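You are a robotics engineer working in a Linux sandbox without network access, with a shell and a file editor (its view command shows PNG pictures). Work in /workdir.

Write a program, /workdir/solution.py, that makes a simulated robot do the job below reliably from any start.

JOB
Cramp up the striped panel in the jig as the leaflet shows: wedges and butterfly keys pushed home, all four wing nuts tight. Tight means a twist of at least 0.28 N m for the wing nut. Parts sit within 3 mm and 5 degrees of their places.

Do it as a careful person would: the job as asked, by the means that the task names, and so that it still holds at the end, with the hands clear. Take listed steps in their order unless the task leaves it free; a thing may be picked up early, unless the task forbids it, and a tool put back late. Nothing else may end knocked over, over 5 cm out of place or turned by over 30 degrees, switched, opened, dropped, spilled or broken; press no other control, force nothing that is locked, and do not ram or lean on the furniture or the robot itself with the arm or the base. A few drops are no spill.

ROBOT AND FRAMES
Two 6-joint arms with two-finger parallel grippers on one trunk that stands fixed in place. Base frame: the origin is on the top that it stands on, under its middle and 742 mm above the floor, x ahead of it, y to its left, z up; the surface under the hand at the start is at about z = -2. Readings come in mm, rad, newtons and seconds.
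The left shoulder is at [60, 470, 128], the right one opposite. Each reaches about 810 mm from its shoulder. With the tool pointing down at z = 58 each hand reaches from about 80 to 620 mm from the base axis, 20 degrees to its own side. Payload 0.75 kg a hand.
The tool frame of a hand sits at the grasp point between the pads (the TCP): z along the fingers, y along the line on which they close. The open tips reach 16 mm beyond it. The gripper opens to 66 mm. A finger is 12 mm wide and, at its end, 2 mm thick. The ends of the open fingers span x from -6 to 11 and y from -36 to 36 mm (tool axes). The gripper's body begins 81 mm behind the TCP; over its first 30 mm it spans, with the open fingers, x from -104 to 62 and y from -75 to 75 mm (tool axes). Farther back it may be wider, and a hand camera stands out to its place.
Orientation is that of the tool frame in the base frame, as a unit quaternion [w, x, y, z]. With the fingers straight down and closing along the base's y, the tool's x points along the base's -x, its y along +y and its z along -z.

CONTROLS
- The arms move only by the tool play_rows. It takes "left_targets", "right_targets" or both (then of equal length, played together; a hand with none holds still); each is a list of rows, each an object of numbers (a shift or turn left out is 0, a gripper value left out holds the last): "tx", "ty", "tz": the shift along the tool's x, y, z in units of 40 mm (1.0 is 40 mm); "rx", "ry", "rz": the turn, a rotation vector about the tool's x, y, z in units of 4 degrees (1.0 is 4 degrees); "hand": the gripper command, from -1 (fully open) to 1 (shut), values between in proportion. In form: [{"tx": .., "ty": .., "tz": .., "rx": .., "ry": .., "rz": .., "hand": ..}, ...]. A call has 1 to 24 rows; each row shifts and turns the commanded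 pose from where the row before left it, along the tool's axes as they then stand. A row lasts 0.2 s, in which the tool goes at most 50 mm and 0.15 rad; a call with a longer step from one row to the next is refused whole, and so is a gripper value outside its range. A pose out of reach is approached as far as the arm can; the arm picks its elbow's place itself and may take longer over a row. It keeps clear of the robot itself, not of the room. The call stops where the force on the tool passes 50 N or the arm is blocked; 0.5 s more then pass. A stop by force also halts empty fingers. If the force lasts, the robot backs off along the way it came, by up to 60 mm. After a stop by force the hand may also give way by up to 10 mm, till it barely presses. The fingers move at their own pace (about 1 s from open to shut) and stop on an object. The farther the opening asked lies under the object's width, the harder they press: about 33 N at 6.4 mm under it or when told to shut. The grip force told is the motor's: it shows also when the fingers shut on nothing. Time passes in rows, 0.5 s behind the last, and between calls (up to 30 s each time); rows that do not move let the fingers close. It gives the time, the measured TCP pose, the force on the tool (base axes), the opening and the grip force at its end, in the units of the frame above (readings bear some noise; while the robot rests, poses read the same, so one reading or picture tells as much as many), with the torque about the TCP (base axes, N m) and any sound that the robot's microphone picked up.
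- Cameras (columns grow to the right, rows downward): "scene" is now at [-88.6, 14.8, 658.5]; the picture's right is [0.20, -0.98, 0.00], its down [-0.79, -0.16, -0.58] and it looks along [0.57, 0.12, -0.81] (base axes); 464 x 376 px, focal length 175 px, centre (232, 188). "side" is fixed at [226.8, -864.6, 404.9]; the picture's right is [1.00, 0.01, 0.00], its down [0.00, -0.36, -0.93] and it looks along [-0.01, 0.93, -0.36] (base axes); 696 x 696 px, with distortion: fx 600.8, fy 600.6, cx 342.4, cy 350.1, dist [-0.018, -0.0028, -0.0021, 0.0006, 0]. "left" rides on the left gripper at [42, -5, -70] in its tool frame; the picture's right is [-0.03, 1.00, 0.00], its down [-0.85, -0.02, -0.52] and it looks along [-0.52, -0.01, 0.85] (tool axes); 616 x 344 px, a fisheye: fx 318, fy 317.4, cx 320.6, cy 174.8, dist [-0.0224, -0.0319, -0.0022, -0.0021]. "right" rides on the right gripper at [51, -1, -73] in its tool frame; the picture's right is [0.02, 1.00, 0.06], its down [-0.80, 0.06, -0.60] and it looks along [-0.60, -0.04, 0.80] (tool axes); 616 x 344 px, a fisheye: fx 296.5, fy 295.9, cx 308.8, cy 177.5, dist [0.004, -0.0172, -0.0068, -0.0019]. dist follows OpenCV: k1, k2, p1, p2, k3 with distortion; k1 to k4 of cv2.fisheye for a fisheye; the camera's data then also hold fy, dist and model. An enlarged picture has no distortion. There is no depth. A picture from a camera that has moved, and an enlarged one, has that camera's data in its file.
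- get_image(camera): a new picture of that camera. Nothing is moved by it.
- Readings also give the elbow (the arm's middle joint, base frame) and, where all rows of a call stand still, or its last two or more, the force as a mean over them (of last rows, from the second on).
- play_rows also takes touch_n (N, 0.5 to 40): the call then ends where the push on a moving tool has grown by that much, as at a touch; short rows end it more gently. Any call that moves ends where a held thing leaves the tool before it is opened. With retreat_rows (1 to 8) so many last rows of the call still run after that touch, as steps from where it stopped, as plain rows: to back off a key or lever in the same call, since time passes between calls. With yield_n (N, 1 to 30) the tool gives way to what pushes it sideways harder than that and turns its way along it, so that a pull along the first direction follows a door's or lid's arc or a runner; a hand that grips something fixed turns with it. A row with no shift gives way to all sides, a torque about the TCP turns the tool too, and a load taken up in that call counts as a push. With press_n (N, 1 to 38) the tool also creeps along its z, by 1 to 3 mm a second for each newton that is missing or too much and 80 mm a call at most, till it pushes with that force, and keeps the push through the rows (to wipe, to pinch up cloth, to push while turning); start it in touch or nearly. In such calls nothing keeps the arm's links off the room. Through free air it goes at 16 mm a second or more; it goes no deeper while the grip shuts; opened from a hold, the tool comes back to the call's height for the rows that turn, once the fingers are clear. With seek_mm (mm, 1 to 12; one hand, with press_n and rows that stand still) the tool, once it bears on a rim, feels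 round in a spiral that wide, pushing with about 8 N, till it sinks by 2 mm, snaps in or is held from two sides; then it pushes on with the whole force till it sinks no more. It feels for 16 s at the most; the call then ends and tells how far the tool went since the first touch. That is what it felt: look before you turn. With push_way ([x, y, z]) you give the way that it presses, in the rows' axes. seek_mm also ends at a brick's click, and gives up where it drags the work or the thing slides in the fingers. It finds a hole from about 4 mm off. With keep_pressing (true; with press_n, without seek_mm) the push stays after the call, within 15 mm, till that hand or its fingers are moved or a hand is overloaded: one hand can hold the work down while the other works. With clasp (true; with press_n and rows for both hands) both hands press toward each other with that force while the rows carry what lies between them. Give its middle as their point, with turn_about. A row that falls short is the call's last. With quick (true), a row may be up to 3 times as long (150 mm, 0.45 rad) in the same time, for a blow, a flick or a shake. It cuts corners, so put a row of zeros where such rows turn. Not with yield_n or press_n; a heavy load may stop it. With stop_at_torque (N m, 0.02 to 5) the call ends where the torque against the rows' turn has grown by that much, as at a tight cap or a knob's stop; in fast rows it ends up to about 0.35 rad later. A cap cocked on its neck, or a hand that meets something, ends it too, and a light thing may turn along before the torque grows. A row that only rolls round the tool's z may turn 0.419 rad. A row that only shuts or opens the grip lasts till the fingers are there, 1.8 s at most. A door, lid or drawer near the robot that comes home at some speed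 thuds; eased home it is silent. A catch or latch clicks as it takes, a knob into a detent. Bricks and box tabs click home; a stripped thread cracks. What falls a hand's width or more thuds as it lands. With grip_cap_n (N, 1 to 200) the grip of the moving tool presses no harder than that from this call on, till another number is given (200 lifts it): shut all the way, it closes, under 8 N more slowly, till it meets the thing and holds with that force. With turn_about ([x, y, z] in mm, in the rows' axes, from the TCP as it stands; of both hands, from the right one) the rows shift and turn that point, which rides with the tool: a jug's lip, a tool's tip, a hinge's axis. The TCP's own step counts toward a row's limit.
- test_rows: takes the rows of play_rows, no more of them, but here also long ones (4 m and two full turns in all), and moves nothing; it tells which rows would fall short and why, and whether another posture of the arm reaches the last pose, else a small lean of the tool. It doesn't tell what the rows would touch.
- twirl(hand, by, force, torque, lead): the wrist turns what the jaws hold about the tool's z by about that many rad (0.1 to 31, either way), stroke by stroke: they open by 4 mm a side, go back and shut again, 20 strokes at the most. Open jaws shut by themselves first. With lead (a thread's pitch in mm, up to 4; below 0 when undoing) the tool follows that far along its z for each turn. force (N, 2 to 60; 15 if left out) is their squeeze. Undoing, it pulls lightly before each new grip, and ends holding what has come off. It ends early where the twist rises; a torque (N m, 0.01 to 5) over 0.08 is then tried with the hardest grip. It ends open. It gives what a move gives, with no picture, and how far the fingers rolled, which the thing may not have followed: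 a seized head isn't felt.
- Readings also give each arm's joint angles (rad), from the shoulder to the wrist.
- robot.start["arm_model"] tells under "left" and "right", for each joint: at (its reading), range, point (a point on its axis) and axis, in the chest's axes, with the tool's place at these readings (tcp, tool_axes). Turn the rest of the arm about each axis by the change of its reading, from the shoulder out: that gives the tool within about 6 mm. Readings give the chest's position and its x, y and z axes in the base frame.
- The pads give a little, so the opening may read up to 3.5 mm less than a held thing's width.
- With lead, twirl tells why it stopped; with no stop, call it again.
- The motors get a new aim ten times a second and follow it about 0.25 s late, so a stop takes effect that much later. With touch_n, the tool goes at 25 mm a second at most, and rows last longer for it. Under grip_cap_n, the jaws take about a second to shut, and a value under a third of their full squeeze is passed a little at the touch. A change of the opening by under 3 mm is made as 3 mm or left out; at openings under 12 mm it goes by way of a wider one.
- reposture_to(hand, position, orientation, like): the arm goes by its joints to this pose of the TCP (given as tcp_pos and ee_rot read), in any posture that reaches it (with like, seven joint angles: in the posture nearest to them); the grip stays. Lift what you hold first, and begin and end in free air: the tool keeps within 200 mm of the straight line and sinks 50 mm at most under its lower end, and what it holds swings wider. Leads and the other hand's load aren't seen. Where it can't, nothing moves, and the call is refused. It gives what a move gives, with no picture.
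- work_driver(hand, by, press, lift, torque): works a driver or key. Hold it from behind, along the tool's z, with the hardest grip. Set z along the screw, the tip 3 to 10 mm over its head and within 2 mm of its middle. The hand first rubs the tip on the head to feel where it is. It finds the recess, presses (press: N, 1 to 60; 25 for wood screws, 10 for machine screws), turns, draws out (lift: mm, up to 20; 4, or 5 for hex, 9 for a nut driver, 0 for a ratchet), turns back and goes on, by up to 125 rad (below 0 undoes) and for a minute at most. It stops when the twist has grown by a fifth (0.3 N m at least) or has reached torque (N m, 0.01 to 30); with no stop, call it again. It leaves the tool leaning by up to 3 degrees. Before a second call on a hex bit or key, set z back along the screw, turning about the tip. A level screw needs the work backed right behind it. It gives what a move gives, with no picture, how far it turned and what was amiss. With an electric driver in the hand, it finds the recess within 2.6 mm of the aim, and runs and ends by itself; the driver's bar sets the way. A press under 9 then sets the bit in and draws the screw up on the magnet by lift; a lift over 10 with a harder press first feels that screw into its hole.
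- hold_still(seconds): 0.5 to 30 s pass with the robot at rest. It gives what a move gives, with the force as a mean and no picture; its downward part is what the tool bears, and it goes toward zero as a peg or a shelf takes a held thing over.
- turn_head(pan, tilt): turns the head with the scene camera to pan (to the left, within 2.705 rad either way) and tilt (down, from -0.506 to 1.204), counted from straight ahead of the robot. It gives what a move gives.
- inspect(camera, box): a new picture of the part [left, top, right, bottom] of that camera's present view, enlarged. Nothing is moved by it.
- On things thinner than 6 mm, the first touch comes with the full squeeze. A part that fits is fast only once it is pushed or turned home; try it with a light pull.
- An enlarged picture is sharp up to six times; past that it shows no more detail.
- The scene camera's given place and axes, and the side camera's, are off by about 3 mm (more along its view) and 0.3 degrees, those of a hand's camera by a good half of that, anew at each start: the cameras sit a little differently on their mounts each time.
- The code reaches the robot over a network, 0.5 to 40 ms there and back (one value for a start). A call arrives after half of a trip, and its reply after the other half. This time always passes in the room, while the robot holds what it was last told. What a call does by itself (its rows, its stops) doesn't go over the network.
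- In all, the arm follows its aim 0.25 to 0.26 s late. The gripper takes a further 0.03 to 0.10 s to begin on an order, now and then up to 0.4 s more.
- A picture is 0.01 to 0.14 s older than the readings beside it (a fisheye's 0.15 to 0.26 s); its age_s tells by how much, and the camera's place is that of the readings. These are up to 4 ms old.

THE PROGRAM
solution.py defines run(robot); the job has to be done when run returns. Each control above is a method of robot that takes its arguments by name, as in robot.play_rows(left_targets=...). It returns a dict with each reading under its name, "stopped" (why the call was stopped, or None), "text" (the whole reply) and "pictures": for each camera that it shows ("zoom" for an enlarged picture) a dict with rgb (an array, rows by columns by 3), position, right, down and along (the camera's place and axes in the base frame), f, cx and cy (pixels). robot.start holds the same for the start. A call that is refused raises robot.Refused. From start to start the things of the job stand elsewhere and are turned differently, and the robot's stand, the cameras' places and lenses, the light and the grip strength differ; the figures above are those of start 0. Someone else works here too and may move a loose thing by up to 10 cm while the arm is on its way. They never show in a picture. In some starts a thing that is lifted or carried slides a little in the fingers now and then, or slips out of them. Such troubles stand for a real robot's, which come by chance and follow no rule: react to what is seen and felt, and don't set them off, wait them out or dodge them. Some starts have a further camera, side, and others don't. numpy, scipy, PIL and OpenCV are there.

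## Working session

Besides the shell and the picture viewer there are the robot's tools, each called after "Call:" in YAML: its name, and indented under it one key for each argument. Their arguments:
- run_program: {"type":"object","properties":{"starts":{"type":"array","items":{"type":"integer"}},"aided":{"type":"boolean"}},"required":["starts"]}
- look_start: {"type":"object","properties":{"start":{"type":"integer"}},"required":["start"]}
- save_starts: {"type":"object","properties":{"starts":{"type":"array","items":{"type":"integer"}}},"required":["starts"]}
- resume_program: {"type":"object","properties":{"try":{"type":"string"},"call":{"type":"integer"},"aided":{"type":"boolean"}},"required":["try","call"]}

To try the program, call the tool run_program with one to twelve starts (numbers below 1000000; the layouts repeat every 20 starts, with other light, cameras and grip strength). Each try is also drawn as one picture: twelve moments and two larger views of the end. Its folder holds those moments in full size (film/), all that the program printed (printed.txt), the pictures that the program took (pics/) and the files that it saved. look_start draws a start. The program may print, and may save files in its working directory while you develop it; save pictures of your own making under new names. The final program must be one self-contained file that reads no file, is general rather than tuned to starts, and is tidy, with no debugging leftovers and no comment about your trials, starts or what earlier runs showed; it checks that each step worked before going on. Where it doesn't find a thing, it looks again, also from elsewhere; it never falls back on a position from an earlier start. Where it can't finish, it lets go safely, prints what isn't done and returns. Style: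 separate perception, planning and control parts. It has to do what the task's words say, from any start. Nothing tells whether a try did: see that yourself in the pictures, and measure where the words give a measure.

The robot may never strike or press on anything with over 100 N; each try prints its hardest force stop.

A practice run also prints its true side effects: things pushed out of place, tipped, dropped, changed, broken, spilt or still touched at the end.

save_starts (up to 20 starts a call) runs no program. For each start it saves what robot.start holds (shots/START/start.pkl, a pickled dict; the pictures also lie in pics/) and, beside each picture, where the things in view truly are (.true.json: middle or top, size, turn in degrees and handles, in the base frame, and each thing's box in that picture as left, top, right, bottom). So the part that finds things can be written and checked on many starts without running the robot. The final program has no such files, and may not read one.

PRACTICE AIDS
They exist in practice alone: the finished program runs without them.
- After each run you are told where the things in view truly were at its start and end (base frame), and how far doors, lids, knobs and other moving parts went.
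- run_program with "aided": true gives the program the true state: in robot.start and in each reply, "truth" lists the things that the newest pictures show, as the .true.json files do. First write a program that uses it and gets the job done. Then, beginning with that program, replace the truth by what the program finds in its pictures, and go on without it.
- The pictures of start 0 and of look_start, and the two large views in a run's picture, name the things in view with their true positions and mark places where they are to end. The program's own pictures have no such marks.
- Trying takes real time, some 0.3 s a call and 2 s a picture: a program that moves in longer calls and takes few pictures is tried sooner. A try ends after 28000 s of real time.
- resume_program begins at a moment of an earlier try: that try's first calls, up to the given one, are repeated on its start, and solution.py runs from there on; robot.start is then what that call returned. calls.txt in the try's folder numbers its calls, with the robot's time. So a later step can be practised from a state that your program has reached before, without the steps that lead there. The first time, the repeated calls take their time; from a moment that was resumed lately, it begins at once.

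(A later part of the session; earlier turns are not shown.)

```bash
cd /workdir && sed -n 961,1400p solution.py
```

```text
        white = overhead.likeness("leaflet") > 0.7
        if white.any():
            white &= overhead.warmth < np.percentile(overhead.warmth[white], 30) + 0.12
        corners = overhead.largest(ndimage.binary_closing(white, iterations=2))
        if corners is not None:
            edges = np.roll(corners, -1, 0) - corners
            foot = np.argmax(np.cross(edges, Z) @ (view.camera.place - corners.mean(0)))
            back = unit(np.cross(Z, edges[foot]))
            at = pose(corners[foot], np.c_[back, np.cross(Z, back), Z])
            behind, aside, _ = apply(inv(at), corners).T
            pieces = leaflet_pieces(aside[behind < 50].min(), aside[behind < 50].max())
            self.fixtures.append(Frame(at, shape=Shape(pieces, spacing=50)))

    def find(self, view, kinds, count, ground=0.0):
        """Adds things of these kinds, which stand at that height over the table, till there are so many."""
        if len(self.of(*kinds)) >= count:
            return
        size = Thing(kinds[0], self.scale).size
        height = min(size[2] * 0.7, 8 if kinds[0] == "tray" else 20)
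        small = size.max() < 60
        yaws = np.arange(4) * np.pi / 4 if small else (0, np.pi)
        doubt = [5, 5, 0, 0, 0, 0.25] if small else [6, 6, 0.3, 0, 0, 0.04]
        overhead = self.overhead(view, ground + height)
        while len(self.of(*kinds)) < count:
            best, found = {"tray": 0.4, "nut": 0.5}.get(kinds[0], 0.55), None
            for at in overhead.blobs(overhead.likeness(kinds[0]), size, 8):
                choices = [Thing(kind, self.scale, at @ flat(0, 0, -height, yaw)) for kind in kinds for yaw in yaws]
                support, thing = best_fit([view], choices, doubt, self.things)
                disproved = any(np.linalg.norm(thing.middle - lost.middle) < 15 for lost in self.lost)
                if support > best and self.has_room(thing) and self.is_borne(thing) and not disproved:
                    best, found = support, thing
                if best > 0.62:
                    break
            if found is None:
                return
            self.things.append(found)
            overhead.exclude([found])

    def strays(self, view, kind, count, middle=MIDDLE, half=HALF):
        """Things of a kind, lying anyhow, that may explain new edges or colours; the likeliest first."""
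        rest, eye, model = view.without(self.things), view.camera.place, Thing(kind, self.scale)
        overhead = self.overhead(rest, 10, [self.guard], middle, half)
        overhead.exclude(self.fixtures, 15)
        if model.long:
            size, doubt = model.size + 14, [10, 10, 5, 0.15, 0.1, 0.08]
            turns = [pose(turn=Y * pitch) @ flat(0, 0, 0, yaw) for pitch in (0, 0.35, -0.35) for yaw in (0, np.pi)]
        else:
            size, doubt = [model.size.max()] * 2, [6, 6, 0, 0, 0, 0.2]
            turns = [flat(0, 0, 0, yaw * np.pi / 6) for yaw in range(1 if kind == "washer" else 12)]
        spots, found = overhead.blobs(overhead.edginess(), size, count), []
        if not model.long:
            bare = self.overhead(view, model.size.min() / 2, None, middle, half)
            spots += bare.blobs(bare.likeness(kind), model.size, 2)
        for at in spots:
            rise = (eye - at[:3, 3]) / (eye[2] - at[2, 3])
            ray = at[:3, 3] + np.outer(np.arange(100, -12, -2), rise)
            ground, choices = self.ground(ray), []
            for up, turn in itertools.product(RESTS[kind], turns):
                under = np.maximum(ground, self.TABLE + abs(turn[2, 0]) * model.size[0] / 2)
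                meets = np.argmax(ray[:, 2] - under < np.ptp(model.shape.hull.corners @ unit(up)) / 2)
                foot = flat(*ray[meets, :2], under[meets], yaw_of(at) - turn[0, 2] * rise @ at[:3, 1]) @ turn
                thing = Thing(kind, self.scale, model.lying(foot, up))
                choices.append(best_fit([rest], [thing], spread(thing.pose, foot, doubt), self.things, 2))
            found.append(max(choices, key=lambda choice: choice[0]))
        found = [thing for _, thing in sorted(found, key=lambda choice: -choice[0])]
        return [thing for k, thing in enumerate(found)
                if all(np.linalg.norm(thing.middle - better.middle) > 3 for better in found[:k])]

    def leads(self, view, kind):
        """(spot, likely poses) for a missing part: where the view hints at it, where it was last, and all round."""
        lost = [thing for thing in self.lost if thing.kind == kind]
        leads = [(thing.middle, [thing.pose]) for thing in self.strays(view, kind, 6)[:4]]
        leads[1:1] = [(thing.middle, [shifted(thing.pose, -fall * Z) for fall in range(0, 45, 7)]) for thing in lost]
        last = self.last_seen.get(kind, self.jig.middle)
        around = [np.array([x, y, 0.0]) for x in (90, 210, 350, 490, 620) for y in range(-560, 561, 140)]
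        return leads + [(spot, []) for spot in sorted(around, key=lambda spot: np.linalg.norm(spot - last))[:10]]

    def locate(self, view, thing):
        """Fits a thing that may lie flat or lean on something; gives how well the view bears it out."""
        turns = np.minimum(0.3, 16 / (thing.size.sum() - thing.size))
        for width in (1, 0.5):
            doubt = spread(thing.pose, thing.pose @ pose(thing.shape.hull.middle), width * np.r_[5, 5, 5, turns])
            leaning, _ = best_fit([view], [thing], doubt, self.things, 6)
        choices = [(leaning - (0.08 if self.is_borne(thing) else 0.2), thing.pose)]
        up = min(RESTS[thing.kind], key=lambda up: angle(up, thing.up))
        thing.pose = swung(thing.pose, thing.middle, tipping(thing.pose[:3, :3] @ up, Z))
        doubt = spread(thing.pose, pose(thing.middle), [2, 2, 3, 0, 0, turns.min() / 2])
        lying, _ = best_fit([view], [thing], doubt, self.things)
        drop = thing.corners[:, 2].min() - np.median(self.ground(thing.corners))
        choices.append((lying * (abs(drop) < 7), shifted(thing.pose, -drop * Z)))
        support, thing.pose = max(choices, key=lambda choice: choice[0])
        return support * self.has_room(thing)

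    def is_borne(self, thing):
        """Whether a thing touches the table or other things on all sides of its middle."""
        points = apply(thing.pose, thing.shape.points[::3])
        room = np.min([other.shape.clearance(apply(inv(other.pose), points)) for other in self.things]
                      + [points[:, 2] - self.TABLE], 0)
        sides = (points - thing.middle) @ turned(0, 0, [(0, 1)], 12).T
        return points[:, 2].min() > self.TABLE - 4 and (sides[room < 3] > -2).any(0).all()

    def has_room(self, thing):
        points = 0.85 * apply(thing.pose, thing.shape.points[::5]) + 0.15 * thing.middle
        return (all(other.shape.holds(apply(inv(other.pose), points)).mean() < 0.3 for other in self.things + self.fixtures)
                and all(np.linalg.norm(other.middle - thing.middle) > 8 for other in self.things))

    def find_all(self, view, unsure=()):
        """Looks for all that is missing, and for those of the unsure things that aren't where they were."""
        for thing in unsure:
            fit = Fit([view], [thing], {thing: [2, 2, 1, 0, 0, 0.02]}, self.things, spacing=3).solve(2, 600)
            share, count = fit.support()
            fit.undo()
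            if count > 20 and share < 0.3:
                self.lose(thing)
        self.find(view, ["tray"], 1)
        for tray in self.of("tray"):
            for kind, seats in TRAY_SEATS.items():
                for seat in seats:
                    thing = Thing(kind, self.scale, tray.pose @ flat(*np.multiply(seat, self.scale), np.pi / 2))
                    if len(self.of(kind)) < len(seats) and self.has_room(thing):
                        if best_fit([view], [thing], [1, 1, 0.5, 0, 0, 0.02], self.things)[0] > 0.3:
                            self.things.append(thing)
            self.find(view, ["nut"], 4, tray.place[2] + TRAY_TOP * self.scale - self.TABLE)
        for kinds, count in ((STAVES, 3), (["bar"], 2), (["key"], 4)):
            self.find(view, kinds, count)


# ======================================================================================
# PERCEPTION: keeping the scene and the hands true to the pictures
# ======================================================================================


def camera_pose(picture):
    axes = np.c_[picture["right"], picture["down"], picture["along"]]
    return pose(picture["position"], Rotation.from_matrix(axes).as_matrix())


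class Calibration:
    """Learns from pictures where the tool truly is for a reading of the joints.

    A Kalman filter on smooth features of the posture. The first six stand for the joints'
    play and are forgotten as the arm moves.
    """

    WAVES = 40

    def __init__(self, kinematics):
        random = np.random.default_rng(0)
        self.kinematics = kinematics
        self.waves, self.phases = random.standard_normal((self.WAVES, 3)) / 220, random.uniform(0, 2 * np.pi, self.WAVES)
        count = self._features(np.ones(6)).shape[1]
        self.mean, self.covariance = np.zeros(count), np.eye(count)

    def _features(self, joints):
        tool, jacobian = self.kinematics.tool(joints), self.kinematics.jacobian(joints)
        waves = np.sqrt(2 / self.WAVES) * np.cos(self.waves @ tool[:3, 3] + self.phases)
        in_base = np.hstack([np.diag(np.repeat([1.0, 0.005], 3)), np.diag(np.repeat([6.0, 0.008], 3)),
                             block_diag(0.008 * jacobian[:3], 0.03 * jacobian[3:]),
                             np.kron(np.diag(np.repeat([3.0, 0.006], 3)), waves)])
        return np.hstack([block_diag(tool[:3, :3].T, tool[:3, :3].T) @ in_base, np.diag(np.repeat([0.5, 0.003], 3))])

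    def tool(self, joints):
        return nudged(self.kinematics.tool(joints), self._features(joints) @ self.mean)

    def joints(self, tool):
        joints = self.kinematics.joints(tool)
        for _ in range(2):
            joints = self.kinematics.joints(tool @ inv(nudged(np.eye(4), self._features(joints) @ self.mean)))
        return joints

    def doubt(self, joints):
        features = self._features(joints)
        return features @ self.covariance @ features.T

    def learn(self, joints, tool, covariance):
        features, before = self._features(joints), self.doubt(joints)
        gain = self.covariance @ features.T @ np.linalg.inv(before)
        self.mean += gain @ (difference(self.kinematics.tool(joints), tool) - features @ self.mean)
        self.covariance -= gain @ (before - covariance) @ gain.T
        self.covariance = (self.covariance + self.covariance.T) / 2

    def forget(self, way):
        kept = np.exp(-way / 100)
        self.mean[:6] *= kept
        self.covariance[:6] *= kept
        self.covariance[:, :6] *= kept
        self.covariance[:6, :6] += (1 - kept ** 2) * np.eye(6)


class Eyes:
    """Takes pictures and keeps the scene and the arms' calibrations true to them."""

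    def __init__(self, robot, arms):
        self.robot = robot
        for pan, tilt in ((0.0, 1.0), (0.15, 0.9), (-0.15, 1.1)):
            robot.turn_head(pan=pan, tilt=tilt)
            with contextlib.suppress(Trouble, ValueError):
                self.scene = Scene(self.panorama(), [arm.kinematics.shoulder for arm in arms])
                return
        raise Trouble("the jig is not to be seen")

    def panorama(self):
        """The scene camera's view of the table, put together from enlarged tiles."""
        whole = self.robot.get_image(camera="scene")["pictures"]["scene"]["rgb"]
        high, wide = whole.shape[0] // 4, whole.shape[1] // 4
        rows, first = [], None
        for top in range(high // 2, 3 * high, high):
            rows.append([])
            for left in range(0, 4 * wide, wide):
                tile = self.robot.inspect(camera="scene", box=[left, top, left + wide, top + high])["pictures"]["zoom"]
                gain = whole[top:top + high, left:left + wide].mean((0, 1)) / tile["rgb"].mean((0, 1))
                rows[-1].append((tile["rgb"] * gain).clip(0, 255).astype(np.uint8))
                first = first or tile
        return View(dict(first, rgb=np.vstack([np.hstack(row) for row in rows])), Frame(camera_pose(first)))

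    @staticmethod
    def find_fingers(arm):
        """Finds how the hand camera sits from where it sees the fingers."""
        doubt = np.diag(np.square([2, 1.5, 2, 0.003, 0.003, 0.003]))
        for gap in (66, 24):
            arm.set_gap(gap)
            view = arm.picture(170)
            view.covers = []
            fit = Fit([view], arm.fingers, {arm.mount: doubt}, spacing=3,
                      only=lambda points: apply(inv(arm.tool.pose), points)[:, 2] > -39).solve(6)
            if fit.support()[0] > 0.35:
                doubt = fit.covariance
            else:
                fit.undo()

    def look(self, arm, unsure=None, row=120):
        """Looks with the hand camera and tells which things it bears out, and how well.

        unsure maps things whose poses are in doubt to their spreads.
        """
        view, unsure = arm.picture(row), unsure or {}
        near = [thing for thing in self.scene.things if thing is not arm.held
                and np.linalg.norm(thing.middle - arm.tip) < 170 + thing.shape.hull.radius]
        others = near + [arm.held] * bool(arm.held)
        doubts = {arm.tool: arm.calibration.doubt(arm.joints)}
        doubts.update({thing: [0.7, 0.7, 0.1, 0, 0, 1 / thing.size.max()] for thing in near if thing.kind != "jig"})
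        doubts.update(unsure)
        joint = Fit([view], near, doubts, others)
        Fit([view], near, {arm.tool: doubts[arm.tool]}, others, spacing=7).solve(5, 1600)
        seen = self._see_held(view, arm, near)
        for thing, doubt in unsure.items():
            Fit([view], [thing], {thing: doubt}, others).solve()
        joint.trace()
        joint.refine((2.5, 1.5, 1, 0.8, 0.7))
        supports = {thing: joint.support(thing) for thing in near}
        standing = {thing: share for thing, (share, count) in supports.items() if share * count > 0.38 * count + 3}
        if sum(np.prod(supports[thing]) for thing in standing) < 20:
            joint.undo()
            return seen
        joint.state = [now if frame in standing or frame is arm.tool else before
                       for frame, now, before in zip(joint.frames, joint.state, joint.start)]
        arm.calibration.learn(arm.joints, arm.tool.pose, joint.covariance[:6, :6])
        return seen | standing

    def seek(self, arm, kind, guesses):
        """Looks with the hand camera for a part, near these poses or lying anyhow; gives the best (support, thing)."""
        self.look(arm)
        view, scene = arm.picture(), self.scene
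        things = [Thing(kind, scene.scale, guess) for guess in guesses]
        if not Thing(kind, scene.scale).long:
            things += scene.strays(view, kind, 3, arm.tip, 110)
        fits = [(scene.locate(view, thing) - 0.18 * thing.long, thing) for thing in things]
        return max(fits, key=lambda fit: fit[0], default=(0.0, None))

    @staticmethod
    def _see_held(view, arm, others):
        for width in (1, 3) if arm.holding else ():
            doubt = spread(arm.held.local, pose(FINGERTIP), np.array([2, 0.7, 2, 0.02, 0.05, 0.03]) * width)
            fit = Fit([view], [arm.held], {arm.held: doubt}, others, spacing=3).solve(4 * width)
            if fit.support()[0] > 0.4:
                return {arm.held: fit.support()[0]}
            fit.undo()
        return {}


# ======================================================================================
# PLANNING: grips, hand-overs and ways through the air
# ======================================================================================

DOWN = np.diag([-1.0, 1.0, -1.0, 1.0])
ROLL_RANGE, FORK_PLAY = 2.75, 25 * DEG
BETWEEN_THE_ARMS = (140, 0)
CLEARINGS = [BETWEEN_THE_ARMS, (380, 330), (380, -330)]


def pointing(at, tilt=0.0):
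    """The tool with its fingertips at a pose's origin, pointing down its z and closing along its y."""
    return at @ pose(5 * abs(np.sin(tilt)) * Z, Y * tilt) @ DOWN @ pose(-FINGERTIP)


def parking(arm):
    x, y, _ = arm.kinematics.shoulder
    return flat(x + 260, y - 25, 290) @ DOWN


class Grip:
    """A way to hold a thing: the tool's pose in the thing's axes."""

    def __init__(self, at, tilt, width, cost=0.0):
        self.tool, self.width, self.cost = pointing(at, tilt), width, cost
        self.lifts = abs(at[0, 3]) < 70


def grips_of(thing, by_the_ends=False):
    if thing.fallen:
        return grips_of_fallen(thing)
    scale, across, along = thing.scale, (0, np.pi), (np.pi / 2, -np.pi / 2)
    pinches = {  # turns, width, height of the fingertips, cost
        "key": [(across, 38, 13, 0), (along, 18, 13, 6)],
        "wedge": [(along, 30, 54, 0)],
        "bar": [(across, 28, 9, 0), (across, 28, 15, 3)],
        "washer": [(np.arange(12) * np.pi / 6, 24, height, cost) for height, cost in ((-1.5, 0), (0.3, 3))],
        "nut": [(along, 39, 5, 0), (across, 16, 3, 12)],
    }.get(thing.kind, [(across, STAVE_WIDTH, 7, 0), (across, STAVE_WIDTH, 11.5, 4)])
    end = thing.size[0] / scale / 2 - 14
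    offsets = [0] if not thing.long else [end, -end] if by_the_ends else [0, 42, -42]
    return [Grip(flat(offset * scale, 0, height * scale, yaw), tilt * DEG, width * scale, cost + 8 * bool(offset))
            for yaws, width, height, cost in pinches for yaw in yaws for offset in offsets
            for tilt in (0, 6, -6, 12, -12, 18, -18, 25, -25, 32, -32, 40, -40)]


def grips_of_fallen(thing):
    """Grips across whatever is level of a thing that lies on its side or head, with the hand leaning either way.

    A nut's wings lie on the ground, and are taken with the lowest corner of the fingertips.
    """
    grips, corners, nut = [], thing.corners, thing.kind == "nut"
    near_top = apply(thing.pose, Z * max(0.64 * thing.size[2], thing.size[2] - 13))
    height = max(corners[:, 2].min() + 0.5, -np.inf if nut else corners[:, 2].max() - 13)
    axes = thing.pose[:3, :3].T[[1, 2] if thing.long else [0] if nut else [0, 1]]
    for axis in np.vstack([axes, -axes]):
        closing = unit(axis * (1, 1, 0))
        sides = (corners - near_top) @ closing
        if abs(axis[2]) < 0.72 and np.ptp(sides) < 56:
            x, y, _ = near_top + closing * (sides.min() + sides.max()) / 2
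            at = inv(thing.pose) @ flat(x, y, height, np.arctan2(-closing[0], closing[1]))
            for tilt in np.arange(-48, 49, 4) * DEG:
                corner = nut * 5 * np.cos(tilt) * np.clip(tilt / (25 * DEG), -1, 1)
                grips.append(Grip(at @ pose(-corner * X), tilt, np.ptp(sides), 40 * axis[2] ** 2))
    return grips


def better_side(thing):
    """The direction of a fallen thing that is to be up as it is let go again; None if it can be taken as it lies."""
    if thing.kind == "wedge":
        return np.sign(thing.up[0]) * X + Y if abs(thing.up[0]) > 0.8 else None
    if thing.fallen:
        return X if thing.up[2] < -0.8 else rot(unit(np.cross(Z, thing.up)) * SAFE_LEAN[thing.kind]) @ Z


def likenesses(thing, at):
    """The poses in which a thing does as well as in this one."""
    count = {"dark stave": 1, "washer": 12, "nut": 12}.get(thing.kind, 2)
    return [at @ flat(0, 0, 0, 2 * np.pi * k / count) for k in range(count)]


class Planner:
    """Keeps the hands and what they hold within reach and clear of the scene."""

    def __init__(self, scene, arms):
        self.scene, self.arms = scene, arms
        self.failures = []

    @staticmethod
    def hand_points(arm, gap):
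        points = [finger.shape.points[::9] + Y * side * gap / 2 for side, finger in zip((1, -1), arm.fingers)]
        return np.vstack(points + [arm.tool.shape.points])

    def clearance(self, points, but=(), table=True):
        """For each point, about how far it is from the nearest thing (30 mm at the most)."""
        room = np.minimum(30.0, points[:, 2] - self.scene.TABLE if table else np.full(len(points), 30.0))
        for thing in [*self.scene.things, *self.scene.fixtures, self.scene.guard]:
            if thing not in but:
                corners = apply(thing.pose, thing.shape.hull.corners)
                near = np.flatnonzero(((points > corners.min(0) - 30) & (points < corners.max(0) + 30)).all(1))
                if len(near):
                    room[near] = np.minimum(room[near], thing.shape.clearance(apply(inv(thing.pose), points[near])))
        return room

    def elbow_room(self, arm, joints):
        wall = self.scene.wall.pose
        return (wall[:3, 3] - arm.kinematics.heel(joints)) @ wall[:3, 1] - 42

    def strain(self, arm, joints):
        """How awkward a posture near the table is; infinite out of reach or against the robot itself."""
        kinematics = arm.kinematics
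        bend = joints[2] - kinematics.crank
        wrist = kinematics.wrist(joints)
        room = min(np.hypot(*(wrist - kinematics.shoulder)[:2]) - 175, np.hypot(*wrist[:2]) - 130)
        if (bend < 0.42 or room < 0 or joints[4] < 0.35 or self.elbow_room(arm, joints) < 15
                or (joints < kinematics.low + 0.25).any() or (joints > kinematics.high - 0.25).any()):
            return np.inf
        return (max(0.0, 1.0 - bend) / 0.22) ** 2 + (max(0.0, 20 - room) / 12) ** 2

    def within_reach(self, arm, tool):
        """The posture for a pose in the air, moved out or leant about the fingertips as far as the arm needs."""
        tip = apply(tool, FINGERTIP)
        hinge = unit(np.cross(tip - arm.kinematics.shoulder, Z))
        for _ in range(20):
            if self.elbow_room(arm, arm.calibration.joints(tool)) > 0:
                break
            tool = shifted(tool, 5 * np.cross(Z, hinge))
        for lean in np.arange(0, 50 * DEG, 2 * DEG):
            joints = arm.calibration.joints(swung(tool, tip, hinge * lean))
            if joints[2] - arm.kinematics.crank > 0.36:
                return joints
        raise Trouble(f"a place is out of the {arm.side} arm's reach")

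    def strains(self, arm, tools, weight=1.0):
        """What many poses that lie close together cost in strain and in the hand's lean."""
        joints = arm.kinematics.joints(tools[0])
        error = arm.kinematics.tool(joints) @ inv(arm.calibration.tool(joints))
        leans = np.arccos(-np.array(tools)[:, 2, 2].clip(-1, 1)) / DEG
        return np.array([weight * self.strain(arm, arm.kinematics.joints(shifted(error @ tool, 12 * Z)))
                         if lean < 55 else np.inf for tool, lean in zip(tools, leans)]) + leans ** 2 / 200

    def crowding(self, arm, tool, gap, but):
        """What it costs that the hand comes near other things; infinite if it touches."""
        points = self.hand_points(arm, gap)
        behind, points = FINGERTIP[2] - points[:, 2], apply(tool, points)
        over_table = np.where(behind > 30, points[:, 2] - self.scene.TABLE, 30)
        room = (np.minimum(self.clearance(points, but, table=False), over_table) - 0.08 * behind).min()
        return np.inf if room < -3 else (max(0.0, 6 - room) / 3) ** 2 + 15 * max(0.0, -room)

    def opening(self, arm, thing, at, grip):
        """(cost, gap) with which the fingers best come down round a thing at a pose."""
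        if apply(at @ grip.tool, [FINGERTIP - 5 * X, FINGERTIP + 5 * X])[:, 2].min() < self.scene.TABLE - 0.7:
            return np.inf, 0.0
        return min((cost + self.crowding(arm, at @ grip.tool, gap, [thing]), gap)
                   for cost, gap in ((0, min(66.0, grip.width + 13)), (2, grip.width + 7)))

    def mishap(self, tool):
        """What it costs that grips near this pose have failed."""
        return sum(8 * np.exp(-np.sum((difference(tool, failure) / np.repeat([30, 0.3], 3)) ** 2))
                   for failure in self.failures)
```

```bash
cd /workdir && sed -n 1401,1780p solution.py
```

```text
    def hops(self, grips, start, ends):
        """The ways (cost, arm, grip, end) to carry a thing from one pose to one of some others."""
        found = []
        for arm in self.arms if grips else []:
            first = self.strains(arm, [start @ grip.tool for grip in grips])
            pairs = [(cost + grip.cost, grip, end) for cost, grip in zip(first, grips) if cost < np.inf for end in ends]
            tools = [end @ grip.tool for _, grip, end in pairs]
            for (cost, grip, end), tool, last in zip(pairs, tools, self.strains(arm, tools, 2.5) if tools else []):
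                if last < np.inf:
                    looking_away = 1 + tool[:3, 0] @ np.tanh((self.scene.jig.place - tool[:3, 3]) / 150 * (1, 1, 0))
                    found.append((cost + last + 0.7 * looking_away, arm, grip, end))
        return sorted(found, key=lambda hop: hop[0])

    def best_hop(self, thing, start, ends, grips=None):
        best, crowded = (np.inf, None, None, None), {}
        for cost, arm, grip, end in self.hops(grips or grips_of(thing), start, ends):
            if cost >= best[0]:
                break
            if (arm, grip) not in crowded:
                crowded[arm, grip] = self.opening(arm, thing, start, grip)[0] + self.mishap(start @ grip.tool)
            cost += crowded[arm, grip]
            if cost < best[0]:
                cost += self.crowding(arm, shifted(end @ grip.tool, 12 * Z), grip.width + 4, [thing])
            if cost < best[0]:
                best = (cost, arm, grip, end)
        return best

    def resting_places(self, thing, middle=BETWEEN_THE_ARMS):
        """Free places on the table round a point, the roomiest first."""
        found = []
        square = yaw_of(self.scene.jig.pose)
        yaws = ([square + np.pi / 2, yaw_of(thing.pose)] if thing.long else
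                square + np.arange(1 if thing.kind == "washer" else 4) * np.pi / 4)
        for x, y, yaw in itertools.product(range(-48, 61, 12), range(-60, 61, 20), yaws):
            at = flat(middle[0] + x, middle[1] + y, self.scene.TABLE, yaw)
            room = self.clearance(apply(at, thing.shape.points[::8]), [thing], table=False).min()
            if room > 8:
                found.append((room - abs(y) / 20 - abs(x) / 10, at))
        return [at for _, at in sorted(found, key=lambda place: -place[0])[:24]]

    def places_nearby(self, thing):
        """Free places that a long thing can be dragged to."""
        places = [shifted(thing.pose, far * rot(way * np.pi / 4 * Z)[0]) for far in (22, 45) for way in range(8)]
        return [at for at in places if self.clearance(apply(at, thing.shape.points[::8]), [thing], table=False).min() > 1]

    def ways_to_lie(self, thing, up, middles):
        """Poses with that direction of a thing up, turned all ways, at the best resting place round each point."""
        return [thing.lying(place @ flat(0, 0, 0, yaw), up)
                for middle in middles for place in self.resting_places(thing, middle)[:1]
                for yaw in np.arange(0, 2 * np.pi, np.pi if thing.long else np.pi / 6)]

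    def stops(self, thing):
        """Where a thing may be left on its way: (poses that are alike, grips, the cost that makes it worth a thought)."""
        if thing.fallen:
            return [([place], None, 6) for place in self.ways_to_lie(thing, thing.up, CLEARINGS)]
        rests = [likenesses(thing, place)[::6 if thing.kind == "nut" else 1] for place in self.resting_places(thing)]
        drags = self.places_nearby(thing) if thing.long else []
        return ([(places, None, 6) for places in rests[:4]]
                + [([place], grips_of(thing, by_the_ends=True), 15) for place in drags]
                + [(places, None, 25) for places in rests[4:]])

    def next_hop(self, thing, goal):
        """(arm, grip, end, last): to the goal, or to where a thing gets on its foot or another grip takes over."""
        goals, last = likenesses(thing, goal), True
        if (up := better_side(thing)) is not None:
            goals, last = self.ways_to_lie(thing, up, [*CLEARINGS, thing.middle]), False
        cost, *hop = self.best_hop(thing, thing.pose, goals)
        for places, grips, worth in self.stops(thing) if cost > 6 else []:
            if cost <= worth:
                break
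            to_there, *first = self.best_hop(thing, thing.pose, places, grips)
            if to_there + 5 < cost:
                onward = self.best_hop(thing, places[0], goals)[0]
                if grips:
                    onward = min(onward, 20 + self.best_hop(thing, places[0], places)[0])
                if 5 + to_there + onward < cost:
                    cost, hop, last = 5 + to_there + onward, first, False
        if cost == np.inf:
            raise Trouble(f"no hand can get at the {thing.kind}")
        return (*hop, last)

    def way_out(self, thing):
        """(arm, pose, shift) by which shut fingertips, set on a thing in a tight spot, drag it into the open."""
        points = apply(thing.pose, thing.shape.points[::8])
        top = np.r_[thing.middle[:2], self.scene.ground(thing.middle + turned(0, 0, [(0, 6)], 8)).max()]

        def rooms(shift, shares, rise):
            return [self.clearance(points + share * shift + rise * Z, [thing], table=False).min() for share in shares]

        def cost(shift):
            to_clearing = np.linalg.norm((top + shift)[:2] - CLEARINGS, axis=1).min()
            return 0.3 * to_clearing - sum(rooms(shift, (0.25, 0.5, 1, 1.5), 15))

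        shifts = [shift for shift in turned(0, 0, [(0, 40)], 16) if min(rooms(shift, np.linspace(0.1, 1, 8), 3)) > 0]
        if not shifts:
            raise Trouble(f"the {thing.kind} is boxed in")
        return *self.best_tool(flat(*top), 0, [thing], turns=12), min(shifts, key=cost)

    def handiest(self, things, goal):
        """One that has fallen on the jig, else the easiest to pick up; of dark staves, one that lies the right way round."""
        jig = self.scene.jig
        return min(things, key=lambda thing: self.best_hop(thing, thing.pose, [thing.pose])[0]
                   - 100 * (jig.shape.hull.outside(apply(inv(jig.pose), thing.middle)) < 0)
                   + (thing.kind == "dark stave") * angle(thing.pose[:3, 0], goal[:3, 0]))

    def place_to_leave(self, arm):
        """A pose on the table for the held thing."""
        thing, side = arm.held, arm.kinematics.shoulder[1]
        up = min(RESTS[thing.kind] + [Z, -X, -Y], key=lambda up: thing.local[2, :3] @ unit(up))
        ends = self.ways_to_lie(thing, up, [BETWEEN_THE_ARMS, *itertools.product((270, 380), (0.65 * side, side))])
        grip = inv(thing.local)
        costs = [self.strains(arm, [end @ grip])[0] + self.crowding(arm, end @ grip, arm.gap + 7, [thing])
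                 + np.linalg.norm(end[:3, 3] - thing.place) / 100 for end in ends]
        if min(costs, default=np.inf) == np.inf:
            raise Trouble(f"there is no place to put the {thing.kind}")
        return ends[np.argmin(costs)]

    def before_turn(self, arm, at, turn):
        """The pose, turned about its z, from which the held thing is best turned clockwise so far."""
        yaws, grip = np.arange(-60, 61, 7.5) * DEG, inv(arm.held.local)
        costs = np.abs(yaws)
        for share in (0.5, 0, -0.5):
            tools = [at @ flat(0, 0, 0, yaw + share * turn) @ grip for yaw in yaws]
            crowdings = [self.crowding(arm, shifted(tool, 12 * Z), arm.gap, [arm.held]) for tool in tools]
            costs += np.minimum(self.strains(arm, tools), 99) + np.minimum(crowdings, 99)
        return at @ flat(0, 0, 0, yaws[costs.argmin()] + turn / 2)

    def best_tool(self, at, gap, but=(), turns=2):
        """The best (arm, pose) for an empty hand that points at a pose, turned about its z in one of so many ways."""
        best = (np.inf, None, None)
        tilts = np.repeat([0, 10, -10, 20, -20, 30, -30], turns)
        tools = [pointing(at @ flat(0, 0, 0, 2 * np.pi * k / turns), tilt * DEG) for k, tilt in enumerate(tilts)]
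        for arm in self.arms:
            costs = self.strains(arm, tools) + tilts ** 2 / 200 + [
                np.linalg.norm(difference(arm.tool.pose, tool) / np.repeat([150, 3], 3)) for tool in tools]
            for k in np.argsort(costs):
                if costs[k] < best[0] and (cost := costs[k] + self.crowding(arm, tools[k], gap, but)) < best[0]:
                    best = (cost, arm, tools[k])
        if best[1] is None:
            raise Trouble("no hand can get there")
        return best[1:]

    def lookout(self, at):
        """An (arm, pose) with the open fingertips at a pose, or else turned or higher up, from where it can look down."""
        for height, yaw in itertools.product((0, 40), (0, np.pi / 2)):
            with contextlib.suppress(Trouble):
                return self.best_tool(at @ flat(0, 0, height, yaw), 66)
        raise Trouble("no hand can have a look")

    def fork(self, nut, arms=None):
        """The (arm, pose) with the fingers just behind a nut's wings and the wrist wound back."""
        choices, wings = [], apply(nut.pose, 14 * nut.scale * Z)
        for arm, lean in itertools.product(arms or self.arms, range(0, 22, 3)):
            hinge = unit(np.cross(wings - arm.kinematics.shoulder, Z))
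            tools = [swung(pointing(flat(*wings - 8 * Z, yaw_of(nut.pose) + yaw + FORK_PLAY)), wings, hinge * lean * DEG)
                     for yaw in (-np.pi / 4, 3 * np.pi / 4)]
            joints, tool = min(((arm.calibration.joints(tool), tool) for tool in tools),
                               key=lambda choice: (choice[0][5] + ROLL_RANGE) % (2 * np.pi))
            choices.append((self.strain(arm, np.r_[joints[:5], 0]) + (lean / 8) ** 2 - 0.1 * joints[2], arm, tool))
        cost, arm, tool = min(choices, key=lambda choice: choice[0])
        if cost == np.inf:
            raise Trouble("no hand can turn a nut")
        return arm, tool

    def room_along(self, arm, postures, gap):
        """The least clearance on a way, not counting what is near at its very ends."""
        points = self.hand_points(arm, gap)
        if arm.held:
            points = np.vstack([points, apply(arm.held.local, arm.held.shape.points[::9])])
        joints = [postures[0]] + [joints for a, b in itertools.pairwise(postures) for joints in arm.line(a, b, 0.4)]
        swept = np.array([apply(arm.calibration.tool(posture), points) for posture in joints])
        room = self.clearance(swept.reshape(-1, 3), [arm.held]).reshape(len(swept), -1).min(1)
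        aside = np.minimum(*(np.linalg.norm((swept - swept[k])[..., :2], axis=-1).max(1) for k in (0, -1)))
        return min(np.where(aside < 12, 30.0, room + (25 - 0.4 * aside).clip(0)).min(),
                   25 + 2 * min(self.elbow_room(arm, posture) for posture in joints[1:]))

    def way(self, arm, tool, gap):
        """Postures that take the tool to a pose: up, over and down, no higher than is needed."""
        start, end, best = arm.tool.pose, self.within_reach(arm, tool), (-np.inf, None)
        shoulder = arm.kinematics.shoulder
        for turn_aside in (False, True):
            for height in (0, 90, 120, 150, 175, 200, 240):
                up, down = ([self.within_reach(arm, shifted(at, Z * (height - at[2, 3])))] if height > at[2, 3] + 3 else []
                            for at in (start, tool))
                postures = up + down + [end]
                if turn_aside:
                    middle = arm.kinematics.joints(flat(shoulder[0] + 270, 0.75 * shoulder[1], max(height, 150)) @ DOWN)
                    postures = up + [np.r_[middle[:5], roll] for roll in (arm.joints[5], end[5])] + down + [end]
                room = self.room_along(arm, [arm.joints] + postures, gap)
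                if room > 22:
                    return postures
                best = max(best, (room, postures), key=lambda way: way[0])
        if best[0] < 6:
            raise Trouble(f"the {arm.side} arm has no clear way")
        return best[1]


# ======================================================================================
# CONTROL: one arm
# ======================================================================================


class Arm:
    """Moves one arm. Its joints are springs with dry friction, so its aim has to lead it."""

    STIFFNESS = np.array([43.0, 265.0, 227.0, 78.0, 37.0, 25.0]) * 1000
    FRICTION = np.array([4.5, 3.1, 3.0, 1.5, 1.0, 5.3]) / 1000
    WEIGHTS = np.array([19.7, 11.3, 3.7]) * (np.arange(3) >= np.array([0, 0, 1, 2, 2, 2])[:, None])

    def __init__(self, robot, side):
        self.robot, self.side = robot, side
        self.kinematics = Kinematics(robot.start["arm_model"][side], np.round(robot.start["chest position"]))
        self.calibration = Calibration(self.kinematics)
        self.tool = Frame(shape=Shape(hand_pieces(), spacing=12))
        self.mount = Frame(parent=self.tool)
        self.fingers = [Frame(parent=self.tool, shape=Shape(finger_pieces(s), spacing=0.7)) for s in (1, -1)]
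        self.covers = [Frame(pose((x, -0.5 * s, 0.5)), finger, finger.shape)
                       for s, finger in zip((1, -1), self.fingers) for x in (-0.6, 0.8)]
        self.held, self.held_gap = None, 0.0
        self._read(robot.start)
        self.aim = self.joints.copy()

    def _read(self, reply):
        def reading(name):
            return np.array(reply[f"{self.side}_{name}"], float)

        joints = np.delete(reading("joint angles"), 2) * self.kinematics.signs
        told = pose(reading("tcp_pos"), Rotation.from_quat(np.roll(reading("ee_rot"), -1)).as_matrix())
        weights = 1 / np.repeat([0.1, 0.001], 3)
        slopes = block_diag(told[:3, :3].T, told[:3, :3].T) @ self.kinematics.jacobian(joints) * weights[:, None]
        error = difference(self.kinematics.tool(joints), told) * weights
        self.joints = joints + np.linalg.solve(slopes.T @ slopes + np.eye(6) / 0.001 ** 2, slopes.T @ error)
        self.force, self.moment, self.gap = reading("ft_force"), reading("moment"), float(reading("finger_gap"))
        self.tool.local = self.calibration.tool(self.joints)
        for side, finger in zip((1, -1), self.fingers):
            finger.local = pose(Y * side * self.gap / 2)

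    @property
    def tip(self):
        return apply(self.tool.pose, FINGERTIP)

    @property
    def twist(self):
        """With how much (N m) the wrist turns clockwise, its own friction included."""
        return -self.moment @ self.kinematics.tool(self.joints)[:3, 2]

    @property
    def holding(self):
        return self.held is not None and self.gap > self.held_gap / 3

    def take(self, thing):
        thing.attach(self.tool)
        self.held, self.held_gap = thing, self.gap

    def picture(self, row=120):
        """A wide view from the hand camera about that row of its picture."""
        time.sleep(0.4)
        picture = self.robot.inspect(camera=self.side, box=[88, row - 80, 528, row + 80])["pictures"]["zoom"]
        camera = Frame(inv(self.kinematics.tool(self.joints)) @ camera_pose(picture), self.mount)
        return View(picture, camera, self.covers)

    def _load(self, joints):
        """How far the arm's own weight would bend each joint's spring."""
        tool, points, axes = self.kinematics.chain(joints)
        links = np.diff([*points[1:4], tool[:3, 3]], axis=0)
        return (self.WEIGHTS * (axes @ np.cross(Z, links).T)).sum(1) / self.STIFFNESS

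    def _near(self, tool):
        """The joint angles for a pose close by; the wrist doesn't go the long way round for it."""
        joints = self.calibration.joints(tool)
        if joints[2] - self.kinematics.crank < 0.25:
            raise Trouble(f"the {self.side} arm would be at full stretch")
        return np.clip(self.joints + wrap(joints - self.joints), self.kinematics.low + 0.02, self.kinematics.high - 0.02)

    def _slopes(self, joints, point):
        return self.kinematics.jacobian(joints, apply(self.kinematics.tool(joints), point))

    def _friction(self, joints):
        return self.FRICTION + 0.3 * np.abs(self._load(joints))

    def play(self, aims, gaps=None, **options):
        """Leads the aim through these joint angles, a row each."""
        poses = [self.kinematics.tool(joints - 0.65 * self._load(joints)) for joints in [self.aim, *aims]]
        steps = np.array([difference(a, b) for a, b in itertools.pairwise(poses)])
        rows = [dict(zip(("tx", "ty", "tz", "rx", "ry", "rz"), step.tolist()))
                for step in (steps / np.repeat([40, 4 * DEG], 3)).round(6)]
        if gaps is not None:
            for row, gap in zip(rows, np.broadcast_to(gaps, len(rows))):
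                row["hand"] = float(np.clip(1 - gap / 33, -1, 1))
        self.aim = aims[-1]
        self.calibration.forget(1 + np.linalg.norm(steps * np.repeat([1, 100], 3), axis=1).sum())
        for first in range(0, len(rows), 24):
            try:
                reply = self.robot.play_rows(**{f"{self.side}_targets": rows[first:first + 24]}, **options)
            except self.robot.Refused as refusal:
                reply = dict(self.robot.hold_still(seconds=0.5), stopped=str(refusal))
            self._read(reply)
            if reply["stopped"]:
                self.aim = self.joints.copy()
                if "left the tool" in reply["stopped"] and not self.held:
                    return
                raise Trouble(f"the {self.side} arm was stopped: {reply['stopped']}")

    def line(self, start, end, speed=1.0):
        """Rows from one posture to another that set off and arrive gently."""
        ways = [np.abs(self.kinematics.jacobian(start + (end - start) * share) @ (end - start)) for share in (0, 0.5, 1)]
        rows = max(max(np.linalg.norm(way[:3]) / 45, np.linalg.norm(way[3:]) / 0.135) for way in ways) / speed
        paces = np.ones(1) if rows < 0.3 else np.r_[0.4, np.ones(int(np.ceil(rows))), 0.4, 0.15]
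        return [start + (end - start) * share for share in np.cumsum(paces) / paces.sum()]

    def move(self, postures, gap=None, speed=1.0):
        """Goes through these postures in free air."""
        aims, here, lead = [], self.joints, self.aim - self.joints
        for posture in postures:
            friction = self._friction(posture)
            lead = np.where(np.abs(posture - here) > 0.0004, np.sign(posture - here) * friction,
                            lead.clip(-0.3 * friction, 0.3 * friction))
            if not aims and np.abs(self.aim - here - lead).max() > 0.04:
                aims = self.line(self.aim, here + lead)
            aims += [aim + lead for aim in self.line(here, posture, speed * (0.7 if self.held else 1.0))]
            here = posture
        first = self.joints
        if len(aims) == 1:  # Very short steps are not followed, so the aim takes a detour within the waist's friction.
            aims.insert(0, aims[0] - np.copysign(0.005, lead[0]) * np.eye(6)[0])
        self.play(aims, gap)
        stuck = (np.abs(self.joints - first) < 0.0007) & (np.abs(here - first) > 0.002)
        self.aim = self.joints + np.where(stuck, 0.75 * lead, lead)

    def settle(self, tool, slack, point=FINGERTIP, tries=7):
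        """Corrects the pose till the readings agree with it, with as few of the heavy joints as will do.

        slack: what may be left sideways and in height at that point of the tool, in tilt and in turn.
        """
        for tried in range(tries):
            now, weights = self.tool.pose, 1 / np.repeat(slack, (2, 1, 2, 1)) / max(1.0, 0.4 + 0.25 * tried)
            off = np.r_[apply(tool, point) - apply(now, point), rotvec(tool @ inv(now))]
            if np.linalg.norm((off * weights)[:2]) < 1 and np.abs(off * weights).max() < 1:
                return True
            goal = self._near(tool)
            slopes = self._slopes(self.joints, point) * weights[:, None]
            for heavy in ([], [1], [0], [2], [0, 1], [1, 2]) if np.linalg.norm(off[:3]) < 8 else []:
                free = heavy + [3, 4, 5]
                step = np.zeros(6)
                step[free] = np.linalg.lstsq(slopes[:, free], off * weights, rcond=None)[0]
                if np.abs(slopes @ step - off * weights).max() < 0.8:
                    goal = self.joints + 0.85 * step
                    break
            self.move([goal], speed=0.4)
            if self.force[2] > 18 or np.linalg.norm(self.force) > 38:
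                raise Trouble(f"something is in the {self.side} hand's way")
        return False

    def spin(self, tool, roll):
        """Aims the wrist at that roll, about the line between the fingertips as they are in this pose."""
        rolls = np.linspace(self.aim[5], roll, 3 + int(abs(roll - self.aim[5]) / 0.3))[1:]
        tip, turns = apply(tool, FINGERTIP), rolls - self.calibration.joints(tool)[5]
        self.play([self.calibration.joints(swung(tool, tip, tool[:3, 2] * turn)) for turn in turns], quick=True)

    def set_gap(self, gap):
        self.play([self.aim] * 2, gap)

    def bear(self, tool, force, point=FINGERTIP, pace=4.0):
        """Aims so that this point of the tool pushes with this force if the tool is held at this pose."""
        joints = self._near(tool)
        slopes = self._slopes(joints, point)
        rest = joints + slopes[:3].T @ force / self.STIFFNESS
        friction = self._friction(joints)
        lead = friction * np.tanh((rest - self.joints) / 0.002)
        start = self.aim - (self.aim - self.joints).clip(-friction, friction)
        rows = 2 + int(np.linalg.norm(slopes @ (rest - start) * np.repeat([1, 100], 3)) / pace)
        self.play(list(np.linspace(start, rest, rows + 1)[1:] + lead))


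# ======================================================================================
# CONTROL: what the hands can do, guided by sight
# ======================================================================================


class Hands:
```

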